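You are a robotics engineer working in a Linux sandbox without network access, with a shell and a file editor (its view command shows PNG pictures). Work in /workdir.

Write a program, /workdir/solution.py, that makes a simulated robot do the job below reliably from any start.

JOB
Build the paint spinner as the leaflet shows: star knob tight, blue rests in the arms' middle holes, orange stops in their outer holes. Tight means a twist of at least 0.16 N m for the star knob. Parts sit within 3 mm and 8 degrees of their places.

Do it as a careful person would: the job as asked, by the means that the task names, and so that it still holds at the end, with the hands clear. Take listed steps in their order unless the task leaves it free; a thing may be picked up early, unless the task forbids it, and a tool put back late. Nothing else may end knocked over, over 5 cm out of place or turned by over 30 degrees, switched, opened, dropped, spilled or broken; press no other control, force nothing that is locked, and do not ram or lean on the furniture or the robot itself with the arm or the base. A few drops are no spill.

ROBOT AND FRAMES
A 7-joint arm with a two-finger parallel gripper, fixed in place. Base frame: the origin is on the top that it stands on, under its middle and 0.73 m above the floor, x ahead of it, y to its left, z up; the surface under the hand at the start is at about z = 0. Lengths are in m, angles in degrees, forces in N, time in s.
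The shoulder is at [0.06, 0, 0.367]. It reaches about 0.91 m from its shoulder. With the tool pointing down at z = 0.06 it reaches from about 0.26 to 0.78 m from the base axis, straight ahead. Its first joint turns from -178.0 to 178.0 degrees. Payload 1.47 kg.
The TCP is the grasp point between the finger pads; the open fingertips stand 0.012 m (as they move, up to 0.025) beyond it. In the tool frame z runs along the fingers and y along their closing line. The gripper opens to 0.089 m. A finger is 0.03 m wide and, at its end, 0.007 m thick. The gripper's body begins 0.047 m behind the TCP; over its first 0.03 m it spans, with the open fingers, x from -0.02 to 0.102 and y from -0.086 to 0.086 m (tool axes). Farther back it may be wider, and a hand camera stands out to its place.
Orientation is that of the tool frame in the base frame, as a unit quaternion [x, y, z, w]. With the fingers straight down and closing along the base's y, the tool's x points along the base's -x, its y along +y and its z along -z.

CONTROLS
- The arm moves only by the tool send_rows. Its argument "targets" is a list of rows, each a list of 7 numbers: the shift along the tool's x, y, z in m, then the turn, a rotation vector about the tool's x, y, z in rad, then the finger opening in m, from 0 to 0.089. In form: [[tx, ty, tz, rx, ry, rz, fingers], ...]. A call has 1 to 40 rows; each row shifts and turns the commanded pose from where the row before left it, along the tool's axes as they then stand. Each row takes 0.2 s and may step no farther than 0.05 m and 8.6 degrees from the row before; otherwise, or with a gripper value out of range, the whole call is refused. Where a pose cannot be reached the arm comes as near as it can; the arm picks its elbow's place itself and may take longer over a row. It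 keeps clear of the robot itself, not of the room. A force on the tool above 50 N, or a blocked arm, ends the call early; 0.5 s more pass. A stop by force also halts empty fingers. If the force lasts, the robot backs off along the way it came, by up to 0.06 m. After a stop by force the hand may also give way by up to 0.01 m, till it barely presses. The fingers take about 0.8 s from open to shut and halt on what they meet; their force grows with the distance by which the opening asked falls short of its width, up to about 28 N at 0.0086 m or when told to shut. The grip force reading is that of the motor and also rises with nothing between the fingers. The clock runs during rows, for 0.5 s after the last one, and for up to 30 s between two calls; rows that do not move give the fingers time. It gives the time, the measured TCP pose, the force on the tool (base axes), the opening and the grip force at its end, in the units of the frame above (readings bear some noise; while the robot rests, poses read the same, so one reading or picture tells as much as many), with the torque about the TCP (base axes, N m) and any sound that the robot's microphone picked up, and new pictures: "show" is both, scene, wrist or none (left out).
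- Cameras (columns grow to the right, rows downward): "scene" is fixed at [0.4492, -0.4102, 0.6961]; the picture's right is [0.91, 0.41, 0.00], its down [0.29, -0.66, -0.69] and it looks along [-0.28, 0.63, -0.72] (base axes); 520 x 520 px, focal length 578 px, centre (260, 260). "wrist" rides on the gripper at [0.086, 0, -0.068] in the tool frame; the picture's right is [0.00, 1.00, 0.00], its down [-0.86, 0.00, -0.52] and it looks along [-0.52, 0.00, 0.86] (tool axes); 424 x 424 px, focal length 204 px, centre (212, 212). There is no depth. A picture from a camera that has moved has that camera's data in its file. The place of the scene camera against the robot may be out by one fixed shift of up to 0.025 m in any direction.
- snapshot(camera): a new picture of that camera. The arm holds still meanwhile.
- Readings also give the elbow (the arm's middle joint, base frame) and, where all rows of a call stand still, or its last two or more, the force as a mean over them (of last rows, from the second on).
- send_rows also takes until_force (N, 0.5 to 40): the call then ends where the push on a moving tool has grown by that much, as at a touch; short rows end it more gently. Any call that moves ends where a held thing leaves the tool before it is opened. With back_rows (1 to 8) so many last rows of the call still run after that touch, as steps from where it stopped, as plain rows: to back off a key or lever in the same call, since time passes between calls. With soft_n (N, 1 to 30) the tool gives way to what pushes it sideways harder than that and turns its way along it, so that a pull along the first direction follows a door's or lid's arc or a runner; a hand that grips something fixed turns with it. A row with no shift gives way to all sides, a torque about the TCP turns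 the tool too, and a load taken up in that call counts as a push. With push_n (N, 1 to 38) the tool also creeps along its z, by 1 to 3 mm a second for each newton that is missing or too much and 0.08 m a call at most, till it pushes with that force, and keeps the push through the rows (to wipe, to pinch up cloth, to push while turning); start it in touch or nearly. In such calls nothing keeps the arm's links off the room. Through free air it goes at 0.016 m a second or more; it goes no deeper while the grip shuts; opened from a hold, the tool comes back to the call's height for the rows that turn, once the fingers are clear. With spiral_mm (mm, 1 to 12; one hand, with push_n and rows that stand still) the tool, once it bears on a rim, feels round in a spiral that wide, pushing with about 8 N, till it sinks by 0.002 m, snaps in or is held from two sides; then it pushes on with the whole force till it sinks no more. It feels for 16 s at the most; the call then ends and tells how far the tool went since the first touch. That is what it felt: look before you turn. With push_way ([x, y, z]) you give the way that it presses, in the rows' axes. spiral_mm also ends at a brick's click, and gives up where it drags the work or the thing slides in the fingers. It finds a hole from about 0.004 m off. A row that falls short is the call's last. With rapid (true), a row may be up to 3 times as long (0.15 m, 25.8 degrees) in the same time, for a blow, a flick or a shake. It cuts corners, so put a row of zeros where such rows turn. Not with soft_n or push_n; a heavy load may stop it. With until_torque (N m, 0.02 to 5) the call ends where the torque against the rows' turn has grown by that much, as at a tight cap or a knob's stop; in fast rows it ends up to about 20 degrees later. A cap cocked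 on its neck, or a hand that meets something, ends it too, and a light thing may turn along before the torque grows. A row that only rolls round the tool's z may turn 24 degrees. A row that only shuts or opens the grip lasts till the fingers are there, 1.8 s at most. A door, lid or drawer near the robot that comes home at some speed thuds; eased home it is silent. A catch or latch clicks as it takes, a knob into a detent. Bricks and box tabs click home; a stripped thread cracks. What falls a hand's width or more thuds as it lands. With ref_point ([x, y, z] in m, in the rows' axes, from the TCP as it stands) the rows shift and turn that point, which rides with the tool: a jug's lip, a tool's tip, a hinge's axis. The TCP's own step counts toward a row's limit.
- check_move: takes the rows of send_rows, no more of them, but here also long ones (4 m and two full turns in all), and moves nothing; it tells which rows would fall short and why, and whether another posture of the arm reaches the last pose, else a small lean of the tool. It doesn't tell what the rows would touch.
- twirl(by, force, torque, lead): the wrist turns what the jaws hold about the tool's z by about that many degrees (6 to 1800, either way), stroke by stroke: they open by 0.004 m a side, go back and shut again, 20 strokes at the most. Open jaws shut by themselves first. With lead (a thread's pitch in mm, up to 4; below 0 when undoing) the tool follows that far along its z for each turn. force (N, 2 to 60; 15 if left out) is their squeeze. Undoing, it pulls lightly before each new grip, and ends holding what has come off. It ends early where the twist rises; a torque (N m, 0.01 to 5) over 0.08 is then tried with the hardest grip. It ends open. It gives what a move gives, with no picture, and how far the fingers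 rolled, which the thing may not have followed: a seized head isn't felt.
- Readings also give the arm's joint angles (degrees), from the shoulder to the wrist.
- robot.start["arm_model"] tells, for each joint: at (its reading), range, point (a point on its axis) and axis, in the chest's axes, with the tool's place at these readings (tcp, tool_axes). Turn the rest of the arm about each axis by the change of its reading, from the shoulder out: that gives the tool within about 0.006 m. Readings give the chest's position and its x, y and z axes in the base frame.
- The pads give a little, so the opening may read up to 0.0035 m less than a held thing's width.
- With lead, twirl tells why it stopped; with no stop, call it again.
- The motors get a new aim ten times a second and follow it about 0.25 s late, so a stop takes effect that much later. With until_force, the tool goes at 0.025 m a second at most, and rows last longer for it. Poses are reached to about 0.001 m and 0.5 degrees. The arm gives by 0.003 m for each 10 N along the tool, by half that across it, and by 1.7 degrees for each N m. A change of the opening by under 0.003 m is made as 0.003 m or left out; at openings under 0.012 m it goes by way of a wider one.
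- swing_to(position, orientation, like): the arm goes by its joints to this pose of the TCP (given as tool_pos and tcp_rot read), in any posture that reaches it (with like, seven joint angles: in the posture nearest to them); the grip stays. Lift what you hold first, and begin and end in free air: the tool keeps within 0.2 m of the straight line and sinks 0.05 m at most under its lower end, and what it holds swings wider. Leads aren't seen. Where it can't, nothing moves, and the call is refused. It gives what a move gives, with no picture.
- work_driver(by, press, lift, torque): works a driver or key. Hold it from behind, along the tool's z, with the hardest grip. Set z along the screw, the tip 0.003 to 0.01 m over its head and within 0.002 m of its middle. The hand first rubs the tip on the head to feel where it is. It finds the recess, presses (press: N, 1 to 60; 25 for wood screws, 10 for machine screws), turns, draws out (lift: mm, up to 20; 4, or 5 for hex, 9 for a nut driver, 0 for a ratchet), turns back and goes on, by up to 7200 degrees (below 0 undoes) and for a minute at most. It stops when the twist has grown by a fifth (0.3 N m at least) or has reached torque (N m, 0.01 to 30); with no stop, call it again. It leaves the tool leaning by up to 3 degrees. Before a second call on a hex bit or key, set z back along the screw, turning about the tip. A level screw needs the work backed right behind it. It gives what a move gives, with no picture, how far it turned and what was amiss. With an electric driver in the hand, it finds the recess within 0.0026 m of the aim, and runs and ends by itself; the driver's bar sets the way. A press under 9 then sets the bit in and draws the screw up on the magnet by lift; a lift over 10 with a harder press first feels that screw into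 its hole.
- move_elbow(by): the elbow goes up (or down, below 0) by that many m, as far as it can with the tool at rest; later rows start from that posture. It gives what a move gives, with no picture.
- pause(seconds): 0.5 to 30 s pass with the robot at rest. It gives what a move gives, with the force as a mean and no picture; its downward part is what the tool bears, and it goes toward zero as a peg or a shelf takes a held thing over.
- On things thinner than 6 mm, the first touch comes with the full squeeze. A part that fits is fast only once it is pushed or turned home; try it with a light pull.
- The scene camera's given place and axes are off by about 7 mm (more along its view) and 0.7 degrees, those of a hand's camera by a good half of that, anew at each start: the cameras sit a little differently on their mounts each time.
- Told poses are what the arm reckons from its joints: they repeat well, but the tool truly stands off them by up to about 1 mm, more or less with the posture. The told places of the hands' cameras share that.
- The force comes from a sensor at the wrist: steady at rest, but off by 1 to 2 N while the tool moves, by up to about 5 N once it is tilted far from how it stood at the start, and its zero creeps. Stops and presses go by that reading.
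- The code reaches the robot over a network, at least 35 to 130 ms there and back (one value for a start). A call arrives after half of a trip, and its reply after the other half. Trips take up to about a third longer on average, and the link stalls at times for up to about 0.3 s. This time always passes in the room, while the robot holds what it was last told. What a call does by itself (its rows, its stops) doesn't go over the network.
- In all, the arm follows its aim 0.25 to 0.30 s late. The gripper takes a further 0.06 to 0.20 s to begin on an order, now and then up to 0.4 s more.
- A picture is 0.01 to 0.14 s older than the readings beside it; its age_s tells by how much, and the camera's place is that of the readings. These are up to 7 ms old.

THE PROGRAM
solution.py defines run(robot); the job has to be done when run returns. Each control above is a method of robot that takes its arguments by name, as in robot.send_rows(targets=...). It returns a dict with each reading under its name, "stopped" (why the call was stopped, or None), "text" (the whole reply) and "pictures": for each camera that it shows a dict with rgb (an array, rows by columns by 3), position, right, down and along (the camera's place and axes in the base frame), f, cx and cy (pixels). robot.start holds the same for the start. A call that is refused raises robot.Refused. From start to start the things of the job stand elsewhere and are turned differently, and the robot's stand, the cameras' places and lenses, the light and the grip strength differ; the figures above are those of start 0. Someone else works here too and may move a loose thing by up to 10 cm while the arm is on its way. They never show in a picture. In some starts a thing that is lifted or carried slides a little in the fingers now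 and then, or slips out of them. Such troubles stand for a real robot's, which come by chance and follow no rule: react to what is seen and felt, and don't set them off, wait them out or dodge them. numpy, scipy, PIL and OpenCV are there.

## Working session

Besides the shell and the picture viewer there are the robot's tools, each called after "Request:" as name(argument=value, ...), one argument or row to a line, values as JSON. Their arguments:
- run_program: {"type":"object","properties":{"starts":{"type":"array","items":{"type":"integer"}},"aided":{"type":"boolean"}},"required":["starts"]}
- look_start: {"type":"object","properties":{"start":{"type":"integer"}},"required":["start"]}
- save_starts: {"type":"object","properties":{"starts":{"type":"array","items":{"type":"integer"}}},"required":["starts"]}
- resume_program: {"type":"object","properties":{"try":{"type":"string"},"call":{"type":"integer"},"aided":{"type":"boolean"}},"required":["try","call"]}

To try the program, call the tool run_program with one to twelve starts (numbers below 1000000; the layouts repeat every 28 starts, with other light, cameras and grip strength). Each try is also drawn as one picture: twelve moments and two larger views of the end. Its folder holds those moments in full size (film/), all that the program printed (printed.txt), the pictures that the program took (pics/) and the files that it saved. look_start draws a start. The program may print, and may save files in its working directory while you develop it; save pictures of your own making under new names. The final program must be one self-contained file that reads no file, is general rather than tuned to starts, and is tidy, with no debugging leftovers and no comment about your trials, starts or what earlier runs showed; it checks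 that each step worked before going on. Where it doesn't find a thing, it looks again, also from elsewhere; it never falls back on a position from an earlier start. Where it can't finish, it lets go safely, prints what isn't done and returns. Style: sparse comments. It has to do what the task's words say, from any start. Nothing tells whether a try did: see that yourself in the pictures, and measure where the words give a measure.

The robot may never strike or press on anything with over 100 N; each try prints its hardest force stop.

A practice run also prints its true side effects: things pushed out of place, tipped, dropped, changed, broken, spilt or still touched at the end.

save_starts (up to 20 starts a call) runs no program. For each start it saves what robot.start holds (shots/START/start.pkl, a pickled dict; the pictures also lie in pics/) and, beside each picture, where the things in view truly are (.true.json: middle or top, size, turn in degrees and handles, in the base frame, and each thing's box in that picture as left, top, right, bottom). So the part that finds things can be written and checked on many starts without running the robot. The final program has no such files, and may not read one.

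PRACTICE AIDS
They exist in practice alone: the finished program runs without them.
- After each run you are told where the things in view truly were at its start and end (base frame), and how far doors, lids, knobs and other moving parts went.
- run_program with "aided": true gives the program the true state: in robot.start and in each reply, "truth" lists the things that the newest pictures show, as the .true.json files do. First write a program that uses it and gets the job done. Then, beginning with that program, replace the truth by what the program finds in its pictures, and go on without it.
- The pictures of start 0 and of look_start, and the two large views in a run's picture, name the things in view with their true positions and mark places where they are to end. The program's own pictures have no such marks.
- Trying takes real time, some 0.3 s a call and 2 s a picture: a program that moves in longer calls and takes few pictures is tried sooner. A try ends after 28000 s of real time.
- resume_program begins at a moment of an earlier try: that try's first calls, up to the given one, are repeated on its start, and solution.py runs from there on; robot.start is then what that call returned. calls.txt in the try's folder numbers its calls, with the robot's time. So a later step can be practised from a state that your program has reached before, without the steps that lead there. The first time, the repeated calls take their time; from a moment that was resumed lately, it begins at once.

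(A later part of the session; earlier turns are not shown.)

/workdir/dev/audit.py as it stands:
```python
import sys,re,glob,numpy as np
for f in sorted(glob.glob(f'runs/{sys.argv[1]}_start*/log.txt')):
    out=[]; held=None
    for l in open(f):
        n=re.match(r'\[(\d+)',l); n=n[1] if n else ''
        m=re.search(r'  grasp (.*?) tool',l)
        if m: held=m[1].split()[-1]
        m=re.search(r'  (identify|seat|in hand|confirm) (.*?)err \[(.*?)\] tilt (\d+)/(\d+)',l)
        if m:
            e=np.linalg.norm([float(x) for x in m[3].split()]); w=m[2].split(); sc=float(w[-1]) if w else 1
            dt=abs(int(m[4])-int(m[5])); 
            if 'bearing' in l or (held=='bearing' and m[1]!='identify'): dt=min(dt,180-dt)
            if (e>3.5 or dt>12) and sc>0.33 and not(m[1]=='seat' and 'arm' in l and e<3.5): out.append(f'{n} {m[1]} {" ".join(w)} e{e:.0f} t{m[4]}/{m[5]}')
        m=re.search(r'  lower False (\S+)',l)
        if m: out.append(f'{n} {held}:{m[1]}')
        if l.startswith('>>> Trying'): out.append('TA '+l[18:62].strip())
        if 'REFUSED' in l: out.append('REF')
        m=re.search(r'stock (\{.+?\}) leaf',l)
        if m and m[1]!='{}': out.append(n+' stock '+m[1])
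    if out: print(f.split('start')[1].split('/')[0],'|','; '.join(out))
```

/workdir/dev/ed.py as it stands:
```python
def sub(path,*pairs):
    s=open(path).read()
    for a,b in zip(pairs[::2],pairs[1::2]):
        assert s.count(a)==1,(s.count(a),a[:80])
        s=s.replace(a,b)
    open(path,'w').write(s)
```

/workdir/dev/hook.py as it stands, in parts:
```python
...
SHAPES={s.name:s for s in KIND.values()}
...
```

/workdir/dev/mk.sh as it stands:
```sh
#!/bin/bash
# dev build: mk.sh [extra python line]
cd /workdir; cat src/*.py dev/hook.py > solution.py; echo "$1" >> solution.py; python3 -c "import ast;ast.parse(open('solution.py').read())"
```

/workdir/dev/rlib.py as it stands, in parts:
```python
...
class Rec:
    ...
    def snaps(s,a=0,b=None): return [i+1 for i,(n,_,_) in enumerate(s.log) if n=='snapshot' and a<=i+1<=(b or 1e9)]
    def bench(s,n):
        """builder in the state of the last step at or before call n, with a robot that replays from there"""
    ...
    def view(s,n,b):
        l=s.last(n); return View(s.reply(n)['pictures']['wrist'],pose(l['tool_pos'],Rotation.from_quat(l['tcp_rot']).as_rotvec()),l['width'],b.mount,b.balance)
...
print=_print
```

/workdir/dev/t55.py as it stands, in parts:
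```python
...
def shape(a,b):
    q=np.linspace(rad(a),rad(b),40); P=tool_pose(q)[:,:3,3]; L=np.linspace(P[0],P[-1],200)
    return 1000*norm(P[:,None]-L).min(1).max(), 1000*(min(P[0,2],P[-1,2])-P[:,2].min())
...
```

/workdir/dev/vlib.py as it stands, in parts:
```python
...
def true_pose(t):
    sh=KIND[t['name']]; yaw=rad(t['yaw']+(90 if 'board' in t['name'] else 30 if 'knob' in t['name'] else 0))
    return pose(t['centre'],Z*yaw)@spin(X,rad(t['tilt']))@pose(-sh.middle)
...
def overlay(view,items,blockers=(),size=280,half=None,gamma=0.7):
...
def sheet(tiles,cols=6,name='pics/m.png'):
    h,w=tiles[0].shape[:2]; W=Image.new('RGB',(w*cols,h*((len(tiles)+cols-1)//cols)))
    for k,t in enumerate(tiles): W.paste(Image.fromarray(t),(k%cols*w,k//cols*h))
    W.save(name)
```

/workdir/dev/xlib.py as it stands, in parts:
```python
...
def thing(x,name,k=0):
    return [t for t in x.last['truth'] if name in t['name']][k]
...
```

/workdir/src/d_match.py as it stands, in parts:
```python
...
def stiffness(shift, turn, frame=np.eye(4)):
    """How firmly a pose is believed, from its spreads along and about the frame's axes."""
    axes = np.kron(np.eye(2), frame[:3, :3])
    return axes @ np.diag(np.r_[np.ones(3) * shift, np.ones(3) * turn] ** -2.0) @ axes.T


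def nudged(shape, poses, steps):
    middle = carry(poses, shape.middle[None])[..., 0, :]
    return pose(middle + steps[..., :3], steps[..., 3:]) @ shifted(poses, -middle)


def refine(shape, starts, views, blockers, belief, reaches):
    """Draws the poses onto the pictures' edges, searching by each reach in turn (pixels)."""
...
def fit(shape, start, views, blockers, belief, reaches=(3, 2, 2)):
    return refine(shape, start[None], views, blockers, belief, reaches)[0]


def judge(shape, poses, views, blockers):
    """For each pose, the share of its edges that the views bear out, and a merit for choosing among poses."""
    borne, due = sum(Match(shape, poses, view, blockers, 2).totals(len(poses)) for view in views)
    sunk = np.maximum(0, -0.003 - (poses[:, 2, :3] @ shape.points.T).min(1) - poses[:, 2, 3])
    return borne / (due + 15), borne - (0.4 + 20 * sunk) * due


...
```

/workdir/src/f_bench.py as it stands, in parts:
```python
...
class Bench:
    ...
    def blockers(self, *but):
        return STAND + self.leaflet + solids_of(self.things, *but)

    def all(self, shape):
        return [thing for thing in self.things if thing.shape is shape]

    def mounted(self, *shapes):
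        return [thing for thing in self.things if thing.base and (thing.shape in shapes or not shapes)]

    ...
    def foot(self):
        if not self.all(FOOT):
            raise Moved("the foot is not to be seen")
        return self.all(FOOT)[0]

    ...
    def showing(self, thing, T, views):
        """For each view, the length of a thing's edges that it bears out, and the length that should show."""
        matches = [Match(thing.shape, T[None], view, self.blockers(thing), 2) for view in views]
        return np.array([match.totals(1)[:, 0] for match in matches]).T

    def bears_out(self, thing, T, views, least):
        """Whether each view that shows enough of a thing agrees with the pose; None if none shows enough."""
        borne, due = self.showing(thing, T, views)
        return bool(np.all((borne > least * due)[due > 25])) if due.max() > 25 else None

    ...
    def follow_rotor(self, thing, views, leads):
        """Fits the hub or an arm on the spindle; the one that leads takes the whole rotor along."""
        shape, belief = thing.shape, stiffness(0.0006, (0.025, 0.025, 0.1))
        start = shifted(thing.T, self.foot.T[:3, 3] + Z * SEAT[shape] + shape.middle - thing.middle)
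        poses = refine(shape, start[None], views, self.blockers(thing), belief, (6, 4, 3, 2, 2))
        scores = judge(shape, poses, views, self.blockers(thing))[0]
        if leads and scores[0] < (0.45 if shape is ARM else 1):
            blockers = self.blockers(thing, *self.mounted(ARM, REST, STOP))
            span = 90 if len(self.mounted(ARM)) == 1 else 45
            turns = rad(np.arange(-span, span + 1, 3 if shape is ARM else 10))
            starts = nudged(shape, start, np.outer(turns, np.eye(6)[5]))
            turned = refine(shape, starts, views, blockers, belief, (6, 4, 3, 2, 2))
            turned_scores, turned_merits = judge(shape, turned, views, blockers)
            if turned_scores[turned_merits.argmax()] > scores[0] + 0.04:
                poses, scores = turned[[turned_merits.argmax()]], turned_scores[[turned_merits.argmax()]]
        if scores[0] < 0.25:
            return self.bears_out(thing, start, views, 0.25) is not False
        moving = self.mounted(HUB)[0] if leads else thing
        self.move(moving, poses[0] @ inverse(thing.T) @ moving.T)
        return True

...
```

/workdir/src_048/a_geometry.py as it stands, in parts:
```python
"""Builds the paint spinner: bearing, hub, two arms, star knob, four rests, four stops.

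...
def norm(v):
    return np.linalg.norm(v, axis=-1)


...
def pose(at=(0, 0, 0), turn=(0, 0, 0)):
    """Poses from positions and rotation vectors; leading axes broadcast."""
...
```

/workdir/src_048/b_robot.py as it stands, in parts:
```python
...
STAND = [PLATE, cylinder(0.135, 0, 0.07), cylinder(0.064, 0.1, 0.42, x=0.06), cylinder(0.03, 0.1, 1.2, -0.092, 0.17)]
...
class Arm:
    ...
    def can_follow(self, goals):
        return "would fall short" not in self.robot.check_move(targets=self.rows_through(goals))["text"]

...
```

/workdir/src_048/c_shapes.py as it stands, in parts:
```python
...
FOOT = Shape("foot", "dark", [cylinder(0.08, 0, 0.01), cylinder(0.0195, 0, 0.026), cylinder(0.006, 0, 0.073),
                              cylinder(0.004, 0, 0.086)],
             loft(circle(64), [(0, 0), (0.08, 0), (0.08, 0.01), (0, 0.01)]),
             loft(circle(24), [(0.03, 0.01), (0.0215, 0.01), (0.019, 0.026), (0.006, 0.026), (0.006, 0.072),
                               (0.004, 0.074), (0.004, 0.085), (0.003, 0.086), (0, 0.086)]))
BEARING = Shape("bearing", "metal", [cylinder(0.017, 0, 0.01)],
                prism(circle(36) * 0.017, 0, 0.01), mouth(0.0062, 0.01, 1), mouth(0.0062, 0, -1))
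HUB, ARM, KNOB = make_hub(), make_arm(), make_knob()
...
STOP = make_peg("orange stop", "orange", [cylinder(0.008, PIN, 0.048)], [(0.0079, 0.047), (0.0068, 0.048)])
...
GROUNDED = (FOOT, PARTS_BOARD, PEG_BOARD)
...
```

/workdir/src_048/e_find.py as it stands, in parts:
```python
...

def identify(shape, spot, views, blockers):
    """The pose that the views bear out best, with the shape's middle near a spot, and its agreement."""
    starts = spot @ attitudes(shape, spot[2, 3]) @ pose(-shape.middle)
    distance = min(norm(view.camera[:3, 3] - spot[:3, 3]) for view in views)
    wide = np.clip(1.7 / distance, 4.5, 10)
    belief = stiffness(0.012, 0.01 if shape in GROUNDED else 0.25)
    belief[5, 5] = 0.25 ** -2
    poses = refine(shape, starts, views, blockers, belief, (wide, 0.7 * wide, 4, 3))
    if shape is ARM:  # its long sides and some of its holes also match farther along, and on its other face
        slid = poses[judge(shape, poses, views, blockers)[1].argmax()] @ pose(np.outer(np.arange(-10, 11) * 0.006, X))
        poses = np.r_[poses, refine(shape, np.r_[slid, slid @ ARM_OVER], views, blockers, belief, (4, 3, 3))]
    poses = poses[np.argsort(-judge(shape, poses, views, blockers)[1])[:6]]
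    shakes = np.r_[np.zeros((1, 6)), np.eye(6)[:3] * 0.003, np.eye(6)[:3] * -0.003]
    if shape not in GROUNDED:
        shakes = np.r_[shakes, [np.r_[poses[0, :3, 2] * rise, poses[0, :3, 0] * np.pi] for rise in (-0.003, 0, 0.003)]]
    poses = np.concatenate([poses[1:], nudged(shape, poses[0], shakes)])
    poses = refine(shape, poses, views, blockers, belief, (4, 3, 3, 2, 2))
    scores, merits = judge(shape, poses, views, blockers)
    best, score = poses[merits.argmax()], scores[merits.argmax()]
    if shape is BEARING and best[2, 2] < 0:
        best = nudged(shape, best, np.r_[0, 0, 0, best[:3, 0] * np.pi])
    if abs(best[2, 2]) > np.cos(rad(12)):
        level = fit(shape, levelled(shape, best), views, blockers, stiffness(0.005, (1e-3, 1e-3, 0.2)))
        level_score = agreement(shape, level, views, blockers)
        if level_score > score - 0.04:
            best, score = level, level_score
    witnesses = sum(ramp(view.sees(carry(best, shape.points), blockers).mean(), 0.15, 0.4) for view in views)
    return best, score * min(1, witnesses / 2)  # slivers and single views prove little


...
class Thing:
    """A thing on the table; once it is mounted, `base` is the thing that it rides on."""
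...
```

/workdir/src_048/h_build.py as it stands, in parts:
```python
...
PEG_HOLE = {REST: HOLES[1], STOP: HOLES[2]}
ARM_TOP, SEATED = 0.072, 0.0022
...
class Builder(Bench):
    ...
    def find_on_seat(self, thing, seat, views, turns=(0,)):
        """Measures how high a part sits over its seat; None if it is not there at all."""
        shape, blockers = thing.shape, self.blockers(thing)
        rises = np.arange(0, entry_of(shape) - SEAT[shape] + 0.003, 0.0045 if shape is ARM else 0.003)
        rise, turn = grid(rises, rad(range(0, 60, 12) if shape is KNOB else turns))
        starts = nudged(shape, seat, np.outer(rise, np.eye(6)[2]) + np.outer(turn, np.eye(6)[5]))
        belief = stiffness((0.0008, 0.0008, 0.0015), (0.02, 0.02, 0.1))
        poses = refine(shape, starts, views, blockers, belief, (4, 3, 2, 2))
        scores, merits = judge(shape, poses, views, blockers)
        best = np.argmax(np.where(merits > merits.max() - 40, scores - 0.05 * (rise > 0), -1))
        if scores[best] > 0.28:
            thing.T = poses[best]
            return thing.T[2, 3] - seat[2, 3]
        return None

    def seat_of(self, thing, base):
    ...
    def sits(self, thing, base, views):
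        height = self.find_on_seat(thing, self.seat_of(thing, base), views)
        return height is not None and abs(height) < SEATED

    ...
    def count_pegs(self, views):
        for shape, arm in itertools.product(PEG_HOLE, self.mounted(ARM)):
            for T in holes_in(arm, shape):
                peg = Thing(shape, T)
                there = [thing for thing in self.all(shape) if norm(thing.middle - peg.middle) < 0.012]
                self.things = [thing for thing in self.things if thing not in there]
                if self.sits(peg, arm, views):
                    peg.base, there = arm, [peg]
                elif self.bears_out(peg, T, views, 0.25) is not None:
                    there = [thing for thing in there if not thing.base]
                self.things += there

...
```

```bash
cd /workdir; python3 dev/audit.py 049; grep -n "MOUNTED blue" runs/049_start121/log.txt | tail -1; awk '/MOUNTED blue/{n++} n>=4' runs/049_start121/log.txt | cut -c1-190
```

```text
110 | REF; 393 stop:6.5
111 | REF; TA the blue rest is not where it was
112 | 28 identify arm 3 0.52 e2 t180/0
114 | REF
115 | TA the fingers missed the orange stop; 418 stop:5.2; TA the orange stop is not where it was; 492 stock {'orange': 3}; TA no loose orange stop is to be seen
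116 | TA the fingers missed the foot; TA no way to bring the arm to its seat; TA no way to bring the arm to its seat; TA no way to bring the arm to its seat; 405 arm:9.3; 514 arm:5.6; 850 stop:4.7; 861 stop:5.2
118 | 21 identify arm 3 0.47 e4 t180/180; TA the arm stopped on its way: the held thing l; REF
119 | 27 identify arm 3 0.47 e5 t0/0; 31 identify foot 2 0.37 e4 t0/0; REF
120 | REF
121 | TA the arm stopped on its way: stopped in row 2; 233 arm:3.5; TA the arm stopped on its way: the held thing l; 547 identify orange stop 3 0.53 e11 t88/90; 550 identify orange stop 3 0.59 e11 t88/90; TA no way to take the orange stop; 644 confirm  e1 t0/180; 661 identify orange stop 2 0.57 e11 t89/90; 663 identify orange stop 3 0.55 e11 t89/90; 668 confirm  e11 t89/90; REF; 687 in hand 0.38 e11 t0/179; 697 seat orange stop 1.3 0.62 e12 t1/180; 705 seat orange stop 1.5 0.51 e10 t0/180
112:[469 851s] MOUNTED blue rest
[469 851s] MOUNTED blue rest
[473 856s]  identify orange stop 2 0.64 err [-0.1  0.  -0. ] tilt 0/0 true [321. -44.  34.]
[477 862s]  confirm err [ 0.  -0.  -0.2] tilt 0/0 true [321. -44.  34.]
[481 868s]  grasp orange stop tool az -11 lean 0 side 0 grip [-0.4  0.  49.1] pitch -0.0 w 0.016
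[488 878s]  in hand 0.38 err [-0.6 -0.1  0.4] tilt 1/0 tool az 58 lean 0 side 0 grip [-0.6 -0.3 48.9] pitch 0.5 w 0.016
[488 878s]  spinner 1 True err [-0.3 -1.4  0.1] tilt 0/0|err [-0.2 -1.1  0. ] tilt 178/0 yaw 89.1|err [-0.1 -1.   0.1] tilt 0/0 yaw -0.4
[494 887s]  lower True -0.2 [0.7, 0.4, 0.3] [ 0. -0.  0.]
[498 891s]  spinner 1 True err [-0.3 -1.3 -0. ] tilt 0/0|err [-0.2 -0.  -0.1] tilt 178/0 yaw 88.9|err [-0.2 -0.  -0.1] tilt 0/0 yaw -0.5
[498 891s]  seat orange stop 0.5 0.59 err [-0.2 -0.3  0.2] tilt 0/0 true [317. 308.  84.]
[498 891s] MOUNTED orange stop
[502 897s]  identify orange stop 2 0.61 err [ 0.2 -0.5 -0.2] tilt 0/0 true [357. -12.  34.]
[506 902s]  confirm err [ 0.2 -0.4 -0.4] tilt 0/0 true [357. -12.  34.]
[510 909s]  grasp orange stop tool az -5 lean 0 side 0 grip [ 0.3 -0.  48.6] pitch -0.0 w 0.0155
   stop 513 swing_to the held thing left the tool; the commanded pose i [0.6, -0.1, 0.0] [0.3648, 0.105, 0.1643]
>>> Trying again: the arm stopped on its way: the held thing left the tool; the commanded pose is now the measured one
[531 935s]  spinner 8 True err [0.6 0.  0.6] tilt 0/0|err [0.4 0.  0.5] tilt 178/180 yaw -0.1|err [ 0.9 -0.3  0.4] tilt 0/180 yaw -89.5
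[536 950s]  spinner 2 True err [ 0.5 -0.3  0.4] tilt 0/0|err [0.4 0.4 0.3] tilt 180/0 yaw 89.1|err [0.2 0.4 0.5] tilt 0/0 yaw -0.4
[540 959s]  spinner 4 True err [ 0.4 -0.3  0.5] tilt 0/0|err [0.4 0.5 0.3] tilt 180/0 yaw 89.1|err [0.2 0.3 0.3] tilt 1/0 yaw -0.4
[540 959s]  seat blue rest 0.0 0.68 err [ 0.3 -0.5  0.3] tilt 1/0 true [191. 259.  77.]
[540 959s]  seat blue rest 0.2 0.70 err [ 0.  -0.   0.5] tilt 0/0 true [326. 172.  77.]
[540 959s]  seat blue rest 0.4 0.64 err [ 0.6 -0.2  0.8] tilt 1/0 true [215. 148.  77.]
[540 959s]  seat blue rest 0.2 0.73 err [-0.  -0.3  0.4] tilt 1/0 true [301. 283.  77.]
[540 959s]  seat orange stop -0.2 0.68 err [ 0.1 -0.2 -0.1] tilt 0/0 true [317. 308.  84.]
[540 959s] inspected 4 1
[540 959s] stock {} leaflet 5 cloths 6
[544 967s]  identify orange stop 2 0.30 err [0.7 0.6 0. ] tilt 92/90 true [342. 147.   8.]
[547 972s]  identify orange stop 3 0.53 err [-6.3  9.5 -0.2] tilt 88/90 true [342. 147.   8.]
[550 976s]  identify orange stop 3 0.59 err [-6.4  9.5 -0.4] tilt 88/90 true [342. 147.   8.]
>>> Trying again: no way to take the orange stop
[554 983s]  identify orange stop 2 0.64 err [-0.6  0.1 -0.3] tilt 0/0 true [394.  19.  34.]
[558 987s]  confirm err [-0.6  0.  -0.5] tilt 0/0 true [394.  19.  34.]
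[566 998s]  grasp orange stop tool az 2 lean -0 side -0 grip [-0.7 -0.  49.5] pitch -0.0 w 0.016
[572 1005s]  in hand 0.39 err [-0.3 -0.  -1.1] tilt 1/0 tool az -33 lean 0 side -0 grip [-1.3 -0.2 49.7] pitch 1.0 w 0.016
[572 1005s]  spinner 1 True err [-0.5  0.7  0. ] tilt 0/0|err [-0.4  0.4 -0. ] tilt 179/180 yaw 0.1|err [-0.1  0.2 -0.1] tilt 2/180 yaw -88.6
[578 1014s]  lower True -1.0 [0.2, 0.2, 0.4] [-0.  0.  0.]
[582 1018s]  spinner 1 True err [-0.5  0.9  0. ] tilt 0/0|err [-0.2  0.4 -0.3] tilt 179/180 yaw -0.1|err [-0.1  0.4 -0.2] tilt 2/180 yaw -88.9
[582 1018s]  seat orange stop 0.0 0.57 err [-0.2  0.1 -1. ] tilt 1/0 true [350. 156.  84.]
[582 1018s] MOUNTED orange stop
[586 1024s]  identify orange stop 2 0.68 err [ 0.3  0.1 -0.4] tilt 0/0 true [440.  78.  32.]
[590 1029s]  confirm err [ 0.3  0.2 -0.4] tilt 0/0 true [440.  78.  32.]
[598 1039s]  grasp orange stop tool az 11 lean -0 side 0 grip [ 0.1 -0.  45.4] pitch 0.0 w 0.016
[605 1049s]  in hand 0.38 err [-0.4  0.1  0.2] tilt 1/0 tool az 147 lean 0 side 0 grip [-0.4 -0.  45.8] pitch 1.2 w 0.0155
[605 1049s]  spinner 1 True err [ 1.3 -0.8  0.2] tilt 0/0|err [0.7 0.4 0.1] tilt 179/0 yaw 89.0|err [ 0.9 -0.5 -0.2] tilt 1/180 yaw -89.9
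[611 1058s]  lower True 0.1 [-0.4, 1.0, 0.5] [0. 0. 0.]
[615 1062s]  spinner 1 True err [ 1.4 -0.7  0.1] tilt 0/0|err [ 0.  -0.6 -0.1] tilt 179/180 yaw 0.1|err [-0.1 -0.7 -0.4] tilt 0/180 yaw -89.9
[615 1062s]  seat orange stop -0.1 0.66 err [-0.1  0.6  0. ] tilt 1/0 true [167. 275.  84.]
[615 1062s] MOUNTED orange stop
[619 1067s]  spinner 2 True err [ 0.4 -0.2  0.3] tilt 0/0|err [-0.  -0.5  0.4] tilt 179/180 yaw 0.1|err [-0.4 -0.7  0.4] tilt 1/180 yaw -89.8
[623 1070s]  confirm err [ 0.  -0.1  0.2] tilt 0/0 true [258. 216.  43.]
[631 1081s]  grasp foot tool az 15 lean -0 side -0 grip [  0.1   0.  107.3] pitch -0.0 w 0.0345
[636 1094s]  slid [-15.5  58.    0. ] 0 err [-16.9  57.    0.2] tilt 0/0 true [258. 216.  43.]
[640 1098s]  spinner 2 True err [ 0.6 -0.8  0.3] tilt 0/0|err [0.  0.4 0.1] tilt 180/180 yaw -0.2|err [0.5 0.2 0. ] tilt 0/0 yaw -0.0
[644 1102s]  confirm err [-0.3  0.4  0.6] tilt 0/180 yaw 89.9 true [242. 272.  65.]
[649 1111s]  grasp arm tool az 58 lean -0 side 0 grip [45.5 -0.  27.2] pitch 0.0 w 0.028
[653 1118s]  turned rotor 25 [0.7, 0.4, 0.0] err [ 0.2 -0.8  0.1] tilt 1/0 yaw 25.5 true [242. 273.  52.]
[657 1123s]  spinner 2 True err [ 0.5 -0.7  0.4] tilt 0/0|err [-0.1 -0.2  0.2] tilt 180/0 yaw 89.1|err [-0.3 -0.2  0.1] tilt 0/0 yaw 0.4
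[661 1128s]  identify orange stop 2 0.57 err [-6.7  9.3  0.6] tilt 89/90 true [342. 147.   8.]
[663 1133s]  identify orange stop 3 0.55 err [-6.7  9.2  0.5] tilt 89/90 true [342. 147.   8.]
[668 1138s]  confirm err [-6.6  8.7  0.2] tilt 89/90 true [342. 147.   8.]
[673 1146s]  grasp orange stop tool az 129 lean 59 side -0 grip [ 3.1  0.  47.9] pitch -30.0 w 0.0155
   REFUSED 676 swing_to it found no way there; nothing moved
[687 1164s]  in hand 0.38 err [ -0.4   0.4 -10.8] tilt 0/179 tool az -68 lean -30 side 0 grip [ 1.5 -0.1 48. ] pitch -30.2 w 0.0155
[687 1164s]  spinner 1 True err [0.6 0.7 0.3] tilt 0/0|err [-0.1  0.6 -0.1] tilt 180/0 yaw 89.7|err [-0.4  0.4  0. ] tilt 1/0 yaw 0.2
[693 1173s]  lower True -0.4 [0.5, 0.4, 0.6] [-0.  0.  0.]
[697 1177s]  spinner 1 True err [0.2 1.2 0.2] tilt 0/0|err [-0.3  0.8 -0.3] tilt 179/0 yaw 89.5|err [-0.4  0.9 -0.3] tilt 1/0 yaw 0.0
[697 1177s]  seat orange stop 1.3 0.62 err [ -0.1   1.2 -11.5] tilt 1/180 true [227. 164.  96.]
[697 1177s] MOUNTED orange stop
[701 1183s]  spinner 2 True err [ 0.6 -0.7  0.4] tilt 0/0|err [-0.4 -0.1  0.6] tilt 179/0 yaw 89.1|err [-0.4 -0.   0. ] tilt 0/0 yaw 0.2
[705 1189s]  spinner 4 True err [ 0.5 -0.7  0.6] tilt 0/0|err [-0.3 -0.2  0.4] tilt 179/0 yaw 89.2|err [-0.3 -0.1  0.1] tilt 0/0 yaw 0.2
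[705 1189s]  seat blue rest 0.2 0.64 err [-0.1 -0.2  0.6] tilt 0/0 true [163. 285.  77.]
[705 1189s]  seat blue rest 0.2 0.75 err [ 0.1 -0.3  0.6] tilt 0/0 true [321. 261.  77.]
[705 1189s]  seat blue rest 0.2 0.66 err [ 0.4 -0.1  0.5] tilt 0/0 true [230. 194.  77.]
[705 1189s]  seat blue rest 0.5 0.70 err [-0.  -0.   0.5] tilt 0/0 true [253. 352.  77.]
[705 1189s]  seat orange stop -0.4 0.74 err [ 0.4 -0.1  0.1] tilt 0/0 true [133. 290.  84.]
[705 1189s]  seat orange stop -0.6 0.67 err [ 0.5 -0.4 -0.2] tilt 0/0 true [350. 256.  84.]
[705 1189s]  seat orange stop 1.5 0.51 err [  0.4   0.1 -10.2] tilt 0/180 true [227. 164.  96.]
[705 1189s]  seat orange stop -0.2 0.71 err [-0.1 -0.4 -0.3] tilt 0/0 true [257. 382.  84.]
[705 1189s] inspected 4 4
>>> The paint spinner is built.
>>> END calls 707 pictures 139
```

```bash
cd /workdir && export OMP_NUM_THREADS=1 OPENBLAS_NUM_THREADS=1 && cat > dev/t77.py <<'E'
exec(open('dev/rlib.py').read())
R=Rec('049_start121'); b=R.bench(616)
FL=pose(Z*0.06,X*np.pi)
tiles=[]
def show(ns,T):
    vs=[R.view(n,b) for n in ns]
    for U in (T,T@FL):
        U=fit(STOP,U,vs,STAND,stiffness(0.002,0.03)); print(ns,Thing(STOP,U).middle*1000,U[:3,2],[np.round(x,2) for x in judge(STOP,U[None],vs,STAND)])
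    for v in vs: tiles.append(overlay(v,[(STOP,T)],size=210,half=45))
th=min(b.all(STOP),key=lambda t:norm(t.middle-(0.342,0.147,0.008)))
print(R.snaps(541,551),R.snaps(658,706))
show(R.snaps(541,551),th.T); show(R.snaps(658,668),th.T)
T=pose((0.227,0.164,0.060)); show(R.snaps(694,706),T)
sheet(tiles,6)
E
python3 dev/t77.py
```

```text
[542, 544, 547, 550] [659, 661, 663, 668, 687, 697, 699, 701, 703, 705]
[542, 544, 547, 550] [335.6 156.5   7.7] [ 0.6 -0.8  0. ] [array([0.3]), array([-38.3])]
[542, 544, 547, 550] [342.8 147.5   7.9] [-0.6  0.8 -0. ] [array([0.4]), array([37.6])]
[659, 661, 663, 668] [335.4 156.1   8.4] [ 0.6 -0.8  0. ] [array([0.6]), array([114.3])]
[659, 661, 663, 668] [342.6 147.2   8.5] [-0.6  0.8 -0. ] [array([0.7]), array([236.7])]
[697, 699, 701, 703, 705] [227.5 164.2  85.7] [-0.  0.  1.] [array([0.5]), array([79.4])]
[697, 699, 701, 703, 705] [227.5 164.2  96.4] [ 0. -0. -1.] [array([0.6]), array([167.8])]
```

View /workdir/pics/m.png

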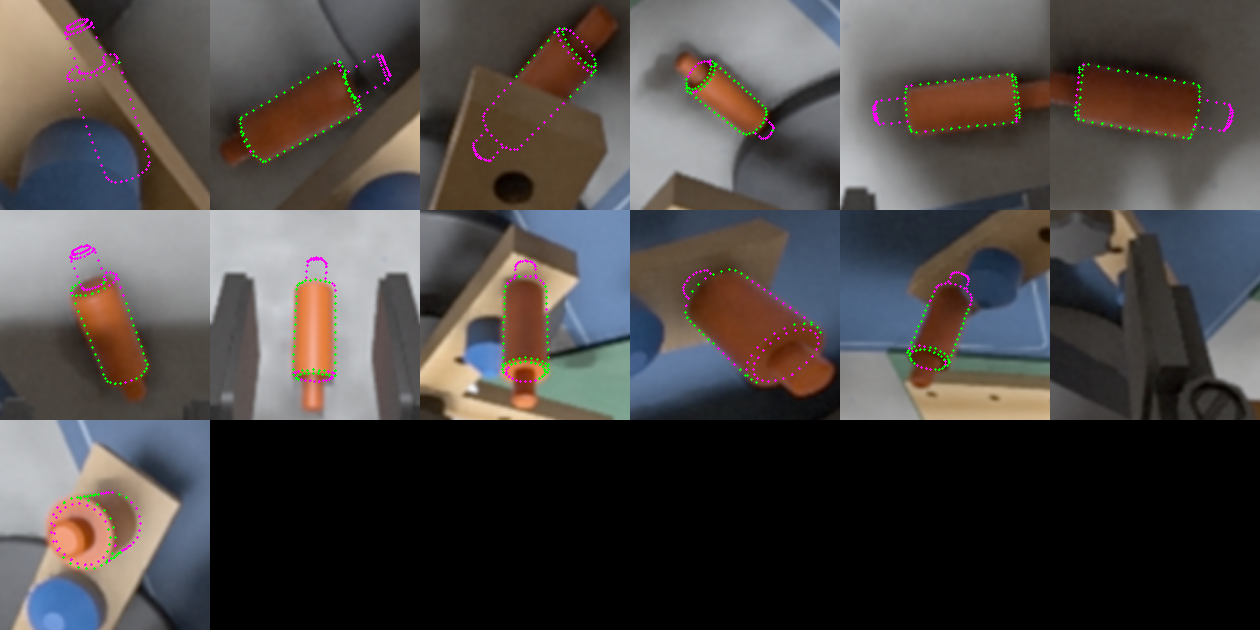

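```bash
cd /workdir && export OMP_NUM_THREADS=1 OPENBLAS_NUM_THREADS=1 && python3 - <<'E'
exec(open('dev/ed.py').read())
sub('src/e_find.py','''def identify(shape, spot, views, blockers):
''','''def upturned(shape, T):
    """The pose turned upside down, about its middle or about another point of its body."""
    return nudged(shape, T, np.array([np.r_[T[:3, 2] * rise, T[:3, 0] * np.pi] for rise in np.arange(-3, 5) * 0.003]))


def identify(shape, spot, views, blockers):
''','''    if shape not in GROUNDED:
        shakes = np.r_[shakes, [np.r_[poses[0, :3, 2] * rise, poses[0, :3, 0] * np.pi] for rise in (-0.003, 0, 0.003)]]
    poses = np.concatenate([poses[1:], nudged(shape, poses[0], shakes)])
''','''    others = poses[1:] if shape in GROUNDED else np.r_[poses[1:], upturned(shape, poses[0])]
    poses = np.r_[others, nudged(shape, poses[0], shakes)]
''')
E
cat > dev/t78.py <<'E'
exec(open('dev/rlib.py').read())
import multiprocessing as mp,re
def one(name):
    R=Rec(name); out=[]; ks=sorted(R.states)
    for l in open(f'runs/{name}/log.txt'):
        m=re.match(r'\[(\d+) .*MOUNTED (.*)',l)
        if not m or m[2]=='bearing': continue
        n=int(m[1]); shape=SHAPES[m[2].strip()]
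        if n not in ks: continue
        b=R.bench(n); before=R.bench(n-1)
        new=[t for t in b.mounted(shape)]
        old=[before.things.index(t) for t in before.mounted(shape)]
        new=[t for t in new if b.things.index(t) not in old]
        if len(new)!=1: continue
        th=new[0]; sn=R.snaps(n-8,n)[-2:]
        if shape in PEG_HOLE: sn=sn[-1:]
        vs=[R.view(k,b) for k in sn]; bl=b.blockers(th); belief=stiffness((0.0008, 0.0008, 0.0015), (0.02, 0.02, 0.1))
        s,me=judge(shape,th.T[None],vs,bl); o=refine(shape,upturned(shape,th.T),vs,bl,belief,(3,2,2)); so,mo=judge(shape,o,vs,bl)
        out.append((name,n,shape.name,me[0],mo.max(),s[0],so[mo.argmax()]))
    return out
names=sorted(f.split('/')[1] for f in glob.glob('runs/04[389]_start*/rec.pkl'))
with mp.Pool(2) as p: rows=sum(p.map(one,names),[])
for sh in ('hub','arm','star knob','blue rest','orange stop'):
    q=sorted([r for r in rows if r[2]==sh],key=lambda r:r[3]-r[4]); d=np.array([r[3]-r[4] for r in q])
    print(sh,len(q),np.percentile(d,(5,25,50,75)),[(r[0],r[1],round(r[3]),round(r[4]),round(r[5],2),round(r[6],2)) for r in q[:4]])
E
time python3 dev/t78.py 2>&1 | sed 's/np.float64//g'
```

```text
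hub 36 [29.  53.9 68.7 83.2] [('043_start87', 107, 63, 47, (0.47), (0.48)), ('049_start114', 122, 40, 19, (0.44), (0.43)), ('048_start102', 130, 50, 19, (0.46), (0.42)), ('043_start92', 129, 88, 53, (0.51), (0.49))]
arm 71 [17.7 50.4 57.4 65.6] [('043_start94', 171, 512, 518, (0.7), (0.7)), ('048_start101', 172, 478, 469, (0.68), (0.69)), ('043_start91', 232, 462, 451, (0.71), (0.67)), ('049_start116', 444, 462, 449, (0.67), (0.68))]
star knob 36 [50.5 59.3 64.9 72.1] [('043_start87', 213, 33, -12, (0.48), (0.36)), ('049_start114', 229, 31, -19, (0.47), (0.34)), ('048_start101', 284, 45, -6, (0.51), (0.37)), ('048_start109', 228, 47, -8, (0.52), (0.37))]
blue rest 141 [ 8.4 10.4 12.7 18.3] [('048_start107', 383, 43, 37, (0.7), (0.59)), ('049_start118', 264, 45, 38, (0.71), (0.58)), ('049_start115', 313, 49, 41, (0.73), (0.6)), ('049_start117', 278, 44, 36, (0.69), (0.57))]
orange stop 142 [13.4 17.6 20.1 22. ] [('049_start121', 697, 39, 61, (0.62), (0.7)), ('048_start110', 796, 66, 61, (0.72), (0.64)), ('049_start116', 877, -10, -15, (0.28), (0.25)), ('049_start110', 410, 70, 60, (0.74), (0.64))]
real	0m11.937s
user	0m20.578s
sys	0m0.460s
```

```bash
cd /workdir && export OMP_NUM_THREADS=1 OPENBLAS_NUM_THREADS=1 && python3 - <<'E'
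exec(open('dev/ed.py').read())
sub('src/h_build.py','''        """Measures how high a part sits over its seat; None if it is not there at all."""
''','''        """Measures how far a part's underside is above its place; None if the part is not there at all."""
''','''        if scores[best] > 0.28:
            thing.T = poses[best]
            return thing.T[2, 3] - seat[2, 3]
        return None
''','''        if scores[best] <= 0.28:
            return None
        rivals = refine(shape, upturned(shape, poses[best]), views, blockers, belief, (3, 2, 2))
        gains = judge(shape, rivals, views, blockers)[1] - merits[best]
        upside_down = shape is not BEARING and gains.max() > 8 + 0.05 * abs(merits[best])
        thing.T = rivals[gains.argmax()] if upside_down else poses[best]
        return thing.T[2, 3] - seat[2, 3]
''','''                there = [thing for thing in self.all(shape) if norm(thing.middle - peg.middle) < 0.012]
                self.things = [thing for thing in self.things if thing not in there]
                if self.sits(peg, arm, views):
                    peg.base, there = arm, [peg]
''','''                there = [thing for thing in self.all(shape) if norm(thing.middle - peg.middle) < 0.016]
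                self.things = [thing for thing in self.things if thing not in there]
                height = self.find_on_seat(peg, T, views)
                if height is not None and (there or abs(height) < SEATED):
                    peg.base, there = arm if abs(height) < SEATED else None, [peg]
''')
E
sed -n 1,200p runs/049_start116/log.txt | awk '/MOUNTED hub/{p=1} /MOUNTED star/{p=0} p' | grep -v "confirm\|identify" | cut -c1-175
```

```text
[137 217s] MOUNTED hub
[153 237s]  grasp arm tool az 45 lean 0 side 0 grip [45.   0.  26.8] pitch 0.0 w 0.0281
[159 244s]  in hand 0.65 err [-0.6 -0.1  0.5] tilt 0/0 yaw -0.3 tool az -5 lean -0 side 0 grip [44.7  0.  27.2] pitch -0.0 w 0.0281
[159 244s]  spinner 1 False err [-0.6 -0.4  0.4] tilt 0/0|err [ 0.1 -0.5  0.4] tilt 0/0 yaw -0.3
[164 250s]  spinner 2 True err [-0.3 -0.1  0.9] tilt 0/0|err [ 0.8 -0.4  0.4] tilt 1/0 yaw -0.4
[168 255s]  in hand 0.64 err [-0.4  0.   0.7] tilt 0/0 yaw -0.3 tool az -5 lean 0 side 0 grip [44.7  0.  27.2] pitch 0.0 w 0.0281
[168 255s]  spinner 1 False err [0.2 0.1 0.7] tilt 0/0|err [ 1.3 -0.1  0.2] tilt 1/0 yaw -0.4
[173 261s]  spinner 2 True err [-0.4 -0.2  1.1] tilt 0/0|err [ 0.8 -0.5  0.6] tilt 1/0 yaw -0.6
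[177 267s]  in hand 0.64 err [-0.2 -0.2  0.3] tilt 0/0 yaw 0.3 tool az -6 lean 0 side -0 grip [44.7  0.  27.2] pitch -0.0 w 0.0281
[177 267s]  spinner 1 False err [ 0.1 -0.3  0.6] tilt 0/0|err [ 1.4 -0.6  0.2] tilt 1/0 yaw -0.6
[182 273s]  spinner 2 True err [-0.4  0.2  1. ] tilt 0/0|err [ 0.8 -0.1  0.5] tilt 1/0 yaw -0.3
[186 278s]  in hand 0.65 err [-0.1  0.4  0.8] tilt 0/0 yaw -0.2 tool az -5 lean -0 side -0 grip [44.7  0.  27.2] pitch 0.0 w 0.0281
[186 278s]  spinner 1 False err [-0.2 -0.   0.6] tilt 0/0|err [ 1.  -0.3  0.1] tilt 1/0 yaw -0.3
[191 284s]  spinner 2 True err [-0.4 -0.1  1. ] tilt 0/0|err [ 0.8 -0.3  0.6] tilt 2/0 yaw -0.3
>>> Trying again: no way to bring the arm to its seat
[200 298s]  put down tool az 45 lean -0 side -0 grip [44.7  0.  27.2] pitch 0.0 w 0.0364
[216 318s]  grasp arm tool az 45 lean -0 side -0 grip [45.7  0.  29.9] pitch -0.0 w 0.0281
[222 325s]  in hand 0.65 err [-0.5  0.1  0.2] tilt 0/0 yaw -0.4 tool az -5 lean -0 side -0 grip [45.7  0.  30.5] pitch -0.2 w 0.0281
[222 325s]  spinner 1 False err [-0.1 -0.1  0.6] tilt 0/0|err [ 1.  -0.4  0.2] tilt 2/0 yaw -0.3
[227 331s]  spinner 2 True err [-0.4 -0.4  1.2] tilt 0/0|err [ 0.8 -0.6  0.8] tilt 2/0 yaw -0.5
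[231 336s]  in hand 0.64 err [ 0.2 -0.   0.7] tilt 0/0 yaw -0.2 tool az -5 lean 0 side -0 grip [45.7  0.  30.5] pitch -0.2 w 0.0281
[231 336s]  spinner 1 False err [-0.1 -0.   0.8] tilt 0/0|err [ 1.1 -0.3  0.4] tilt 2/0 yaw -0.5
[236 341s]  spinner 2 True err [-0.7  0.   1.5] tilt 0/0|err [ 0.6 -0.3  0.9] tilt 1/0 yaw -0.3
[240 346s]  in hand 0.64 err [-0.4 -0.3  1.2] tilt 0/0 yaw 0.3 tool az -6 lean 0 side 0 grip [45.7  0.  30.5] pitch -0.2 w 0.0281
[240 346s]  spinner 1 False err [-0.2 -0.2  0.7] tilt 0/0|err [ 1.1 -0.5  0.1] tilt 1/0 yaw -0.3
[245 352s]  spinner 2 True err [-0.3  0.4  0.5] tilt 0/0|err [ 0.8 -0.  -0. ] tilt 2/0 yaw -0.4
[249 358s]  in hand 0.64 err [-0.5  0.2  0.6] tilt 0/0 yaw -0.1 tool az -5 lean -0 side -0 grip [45.7  0.  30.6] pitch -0.1 w 0.0281
[249 358s]  spinner 1 False err [-0.1  0.1  0.6] tilt 0/0|err [ 1.  -0.3  0. ] tilt 2/0 yaw -0.4
[254 364s]  spinner 2 True err [-0.3 -0.   1. ] tilt 0/0|err [ 0.9 -0.4  0.5] tilt 1/0 yaw -0.4
>>> Trying again: no way to bring the arm to its seat
[263 379s]  put down tool az 45 lean -0 side -0 grip [45.7  0.  30.6] pitch -0.1 w 0.0364
[279 398s]  grasp arm tool az 45 lean -8 side 0 grip [45.2  0.  23.2] pitch -8.0 w 0.0281
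[285 405s]  in hand 0.59 err [0.2 0.1 0. ] tilt 0/0 yaw -0.3 tool az -5 lean -8 side -0 grip [46.1 -0.  23.4] pitch -8.3 w 0.0281
[285 405s]  spinner 1 False err [-0.3  0.1  0.6] tilt 0/0|err [ 0.9 -0.3  0.1] tilt 1/0 yaw -0.4
[291 411s]  spinner 2 True err [-0.3 -0.2  0.9] tilt 0/0|err [ 0.7 -0.5  0.4] tilt 1/0 yaw -0.2
[295 415s]  in hand 0.59 err [-0.3  0.1  0.9] tilt 0/0 yaw -0.2 tool az -5 lean -8 side 0 grip [46.2 -0.  23.5] pitch -8.3 w 0.0281
[295 415s]  spinner 1 False err [-0.4  0.2  0.7] tilt 0/0|err [ 0.6 -0.1  0.2] tilt 1/0 yaw -0.2
[301 422s]  spinner 2 True err [-0.5  0.   1.1] tilt 0/0|err [ 0.6 -0.4  0.6] tilt 1/0 yaw -0.3
[305 426s]  in hand 0.60 err [-0.2 -0.3  0.3] tilt 0/0 yaw -0.3 tool az -5 lean -8 side 0 grip [46.2 -0.  23.4] pitch -8.3 w 0.0281
[305 426s]  spinner 1 False err [-0.2  0.1  0.8] tilt 0/0|err [ 0.9 -0.4  0.3] tilt 1/0 yaw -0.3
[311 432s]  spinner 2 True err [-0.5 -0.6  0.5] tilt 0/0|err [ 0.5 -0.8  0.1] tilt 1/0 yaw -0.3
[315 436s]  in hand 0.59 err [-0.2 -0.4  0.3] tilt 0/0 yaw -0.4 tool az -6 lean -8 side 0 grip [46.2 -0.  23.4] pitch -8.3 w 0.0281
[315 436s]  spinner 1 False err [-0.3 -0.   0.8] tilt 0/0|err [ 0.7 -0.3  0.4] tilt 1/0 yaw -0.3
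[321 442s]  spinner 2 True err [-0.1 -0.2  0.8] tilt 0/0|err [ 0.9 -0.5  0.3] tilt 1/0 yaw -0.4
>>> Trying again: no way to bring the arm to its seat
[331 458s]  put down tool az 45 lean -8 side -0 grip [46.2 -0.  23.4] pitch -8.3 w 0.0356
[346 476s]  grasp arm tool az -135 lean 45 side 0 grip [64.  0. 86.] pitch -135.0 w 0.0281
[356 507s]  turned over [0.4, -0.5, 0.1] tool az 90 lean 0 side 0 grip [-111.6   -0.2   33.6] pitch -0.4 w 0.0364
[372 529s]  grasp arm tool az -90 lean 1 side 8 grip [59.4  0.  29.7] pitch 0.0 w 0.0289
[378 536s]  in hand 0.50 err [-0.2 -0.2  0.6] tilt 0/7 yaw -0.3 tool az -5 lean 0 side 0 grip [58.6  0.3 30.6] pitch 0.7 w 0.0289
[378 536s]  spinner 1 True err [ 0.1 -0.3  0.7] tilt 0/0|err [0.9 0.1 0.6] tilt 1/0 yaw -0.2
[405 568s]  lower False 9.3 [0.0, -0.1, -0.1] [-0.  0.  0.]
[411 574s]  in hand 0.64 err [0.1 0.4 0.3] tilt 5/6 yaw -0.0 tool az -5 lean 1 side -0 grip [58.9  0.  26.3] pitch -3.5 w 0.0281
[411 574s]  spinner 1 False err [0.2 0.  0.6] tilt 0/0|err [1.  0.4 0.5] tilt 1/0 yaw -0.2
[416 581s]  spinner 2 True err [-0.2 -0.1  1.2] tilt 0/0|err [ 0.9 -0.3  0.8] tilt 1/0 yaw -0.1
[420 586s]  in hand 0.63 err [0.2 0.2 0.5] tilt 0/3 yaw -0.1 tool az -5 lean -3 side 0 grip [59.2  0.  25.7] pitch -3.8 w 0.0281
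[420 586s]  spinner 1 False err [-0.3 -0.1  0.7] tilt 0/0|err [ 0.8 -0.4  0.3] tilt 1/0 yaw -0.1
[425 593s]  spinner 2 True err [-0.5 -0.2  1.1] tilt 0/0|err [ 0.7 -0.4  0.6] tilt 1/0 yaw -0.4
[429 599s]  in hand 0.64 err [-0.1 -0.1  1.1] tilt 0/2 yaw -0.4 tool az -5 lean -4 side 0 grip [59.2  0.1 25.7] pitch -3.8 w 0.0281
[429 599s]  spinner 1 True err [-0.   0.2  0.8] tilt 0/0|err [0.8 0.5 0.5] tilt 1/0 yaw -0.3
[437 611s]  lower True 0.2 [0.5, -0.2, 0.0] [-0.  0.  0.]
[444 619s]  spinner 2 True err [-0.5 -0.2  0.4] tilt 0/0|err [-0.6  0.3  0.1] tilt 1/0 yaw -0.6
[444 619s]  seat arm -0.0 0.67 err [ 0.2 -0.1  0.4] tilt 0/0 yaw -0.4 true [309. 200.  65.]
[444 619s] MOUNTED arm
[457 641s]  grasp arm tool az -135 lean 45 side -0 grip [54.9  0.  95. ] pitch 45.0 w 0.0281
[467 672s]  turned over [0.5, -0.2, 0.1] tool az 30 lean 0 side -0 grip [-110.9    0.3   18.1] pitch 179.7 w 0.0364
[480 688s]  grasp arm tool az -150 lean 0 side -8 grip [45.4 -0.  13.6] pitch 180.0 w 0.0289
[486 696s]  in hand 0.59 err [-0.8  0.2 -0.1] tilt 180/172 yaw -0.4 tool az 85 lean -0 side 0 grip [45.1 -0.6 14.4] pitch -179.7 w 0.0289
[486 696s]  spinner 1 True err [-0.2  0.3  0.7] tilt 0/0|err [0.5 0.1 0.8] tilt 0/0 yaw -0.4
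[514 729s]  lower False 5.6 [0.7, 0.0, 0.3] [ 0. -0.  0.]
[520 735s]  in hand 0.61 err [-0.1 -0.3  0.3] tilt 177/175 yaw -0.5 tool az 84 lean 0 side 0 grip [44.6 -0.4 12. ] pitch 177.4 w 0.0283
[520 735s]  spinner 1 True err [-0.2 -0.1  0.7] tilt 0/0|err [-0.3 -0.5  0.7] tilt 1/0 yaw 0.4
[533 753s]  lower True 0.0 [0.1, -0.1, 0.3] [ 0. -0.  0.]
[540 761s]  spinner 2 True err [-0.4 -0.2  0.6] tilt 0/0|err [-0.2  0.2  0.8] tilt 0/0 yaw 0.2
[540 761s]  seat arm -0.1 0.70 err [0.1 0.3 0.5] tilt 180/0 yaw -89.6 true [310. 200.  65.]
[540 761s] MOUNTED arm
[555 793s]  grasp star knob tool az 70 lean 0 side -0 grip [-0.5  0.  35. ] pitch -0.0 w 0.0348
[561 801s]  in hand 0.52 err [-0.5  0.3  0. ] tilt 1/0 tool az 45 lean 0 side -0 grip [-0.5 -0.1 34.9] pitch -0.5 w 0.0348
[561 801s]  spinner 1 True err [-0.3  0.   0.4] tilt 0/0|err [-0.2  0.5  0.6] tilt 0/0 yaw 0.3|err [0.1 0.4 0.5] tilt 180/0 yaw -89.5
[567 810s]  lower True 7.5 [0.3, -0.3, 0.4] [ 0. -0.  0.]
   twirl [0.3102, 0.1998, 0.1126] 0.0515 fingers rolled: 720.0; strokes: 6
   twirl [0.3091, 0.2001, 0.11] 0.0515 fingers rolled: 720.0; strokes: 6
   stop 573 twirl the twist at the wrist rose to the torque asked fo [0.6, -0.1, 0.5] [0.3093, 0.1998, 0.1093]
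   twirl [0.3093, 0.1998, 0.1093] 0.0515 fingers rolled: 652.0; strokes: 7; stopped: the twist at the wrist rose to the torque asked for
[580 984s]  spinner 2 True err [ 0.2 -0.2  0.1] tilt 0/0|err [0.2 0.1 0.9] tilt 0/0 yaw 0.2|err [ 0.4  0.2 -0.2] tilt 180/0 yaw -89.7
[580 984s]  seat star knob -0.2 0.52 err [ 0.1 -0.3  0. ] tilt 0/0 true [309. 200.  85.]
```

```bash
cd /workdir && export OMP_NUM_THREADS=1 OPENBLAS_NUM_THREADS=1 && cat > dev/t79.py <<'E'
exec(open('dev/rlib.py').read())
R=Rec('049_start116'); b=R.bench(150); tiles=[]
arm=min(b.all(ARM),key=lambda t:norm(t.middle-(0.059,0.373,0.015)))
for n in (159,285,429):
    v=R.view(n,b); arm.T=true_pose(min((t for t in R.log[n-1][2]['truth'] if t['name']=='spinner arm'),key=lambda t:-t['centre'][2]))
    hub=b.mounted(HUB)[0]
    print(n,b.showing(b.foot,b.foot.T,[v]).ravel(),b.showing(hub,hub.T,[v]).ravel())
    tiles.append(overlay(v,[(FOOT,b.foot.T),(HUB,hub.T)],b.blockers(b.foot,hub),size=400,half=130))
sheet(tiles,3)
E
python3 dev/t79.py
```

```text
159 [222.2 463.7] [ 22.7 129.8]
285 [296.5 450.5] [ 2.6 92.4]
429 [314.9 436.2] [ 37.5 135.4]
```

View /workdir/pics/m.png

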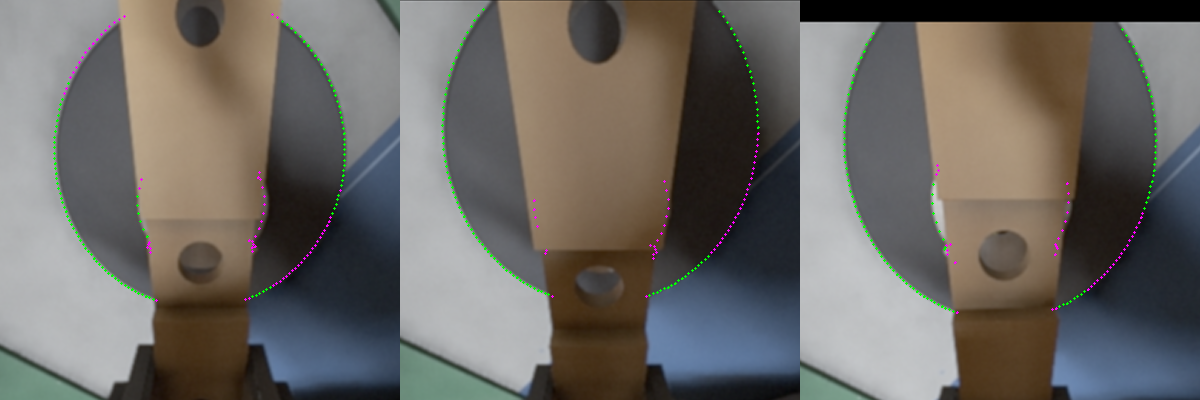

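```bash
cd /workdir && export OMP_NUM_THREADS=1 OPENBLAS_NUM_THREADS=1 && python3 - <<'E'
exec(open('dev/ed.py').read())
sub('src/f_bench.py','''        if scores[0] < 0.25:
            return self.bears_out(thing, start, views, 0.25) is not False
''','''        if scores[0] < 0.25:  # a held arm all but hides the hub
            return shape is HUB or self.bears_out(thing, start, views, 0.25) is not False
''')
exec(open('dev/rlib.py').read())
R=Rec('049_start121'); print(sorted(R.states)); print([i+1 for i,(n,k,r) in enumerate(R.log) if isinstance(r,str) or n=='check_move'][:3],[i+1 for i,(n,k,r) in enumerate(R.log) if isinstance(r,str)])
E
tail -3 runs/049_start121/calls.txt; tail -3 runs/043_start87/calls.txt; sed -n 428,431p runs/043_start87/calls.txt | cut -c1-150; sed -n 695,699p runs/049_start121/calls.txt | cut -c1-150
```

```text
[0, 93, 138, 158, 269, 316, 355, 385, 413, 440, 469, 498, 514, 550, 582, 615, 697]
[39, 64, 74] [676]
704 1189.2 s snapshot
705 1191.5 s pause
706 1192.7 s send_rows
609 1021.7 s snapshot
610 1023.9 s pause
611 1025.0 s send_rows
428 789.8 s send_rows
429 791.0 s send_rows
430 792.4 s send_rows
431 793.4 s send_rows
695 1177.4 s send_rows
696 1177.5 s snapshot
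697 1179.6 s swing_to
698 1179.7 s snapshot
699 1182.9 s swing_to
```

```bash
cd /workdir && dev/mk.sh "STOP_AT=1500; RESUME=('049_start121',697)"
```

```text
(no output)
```

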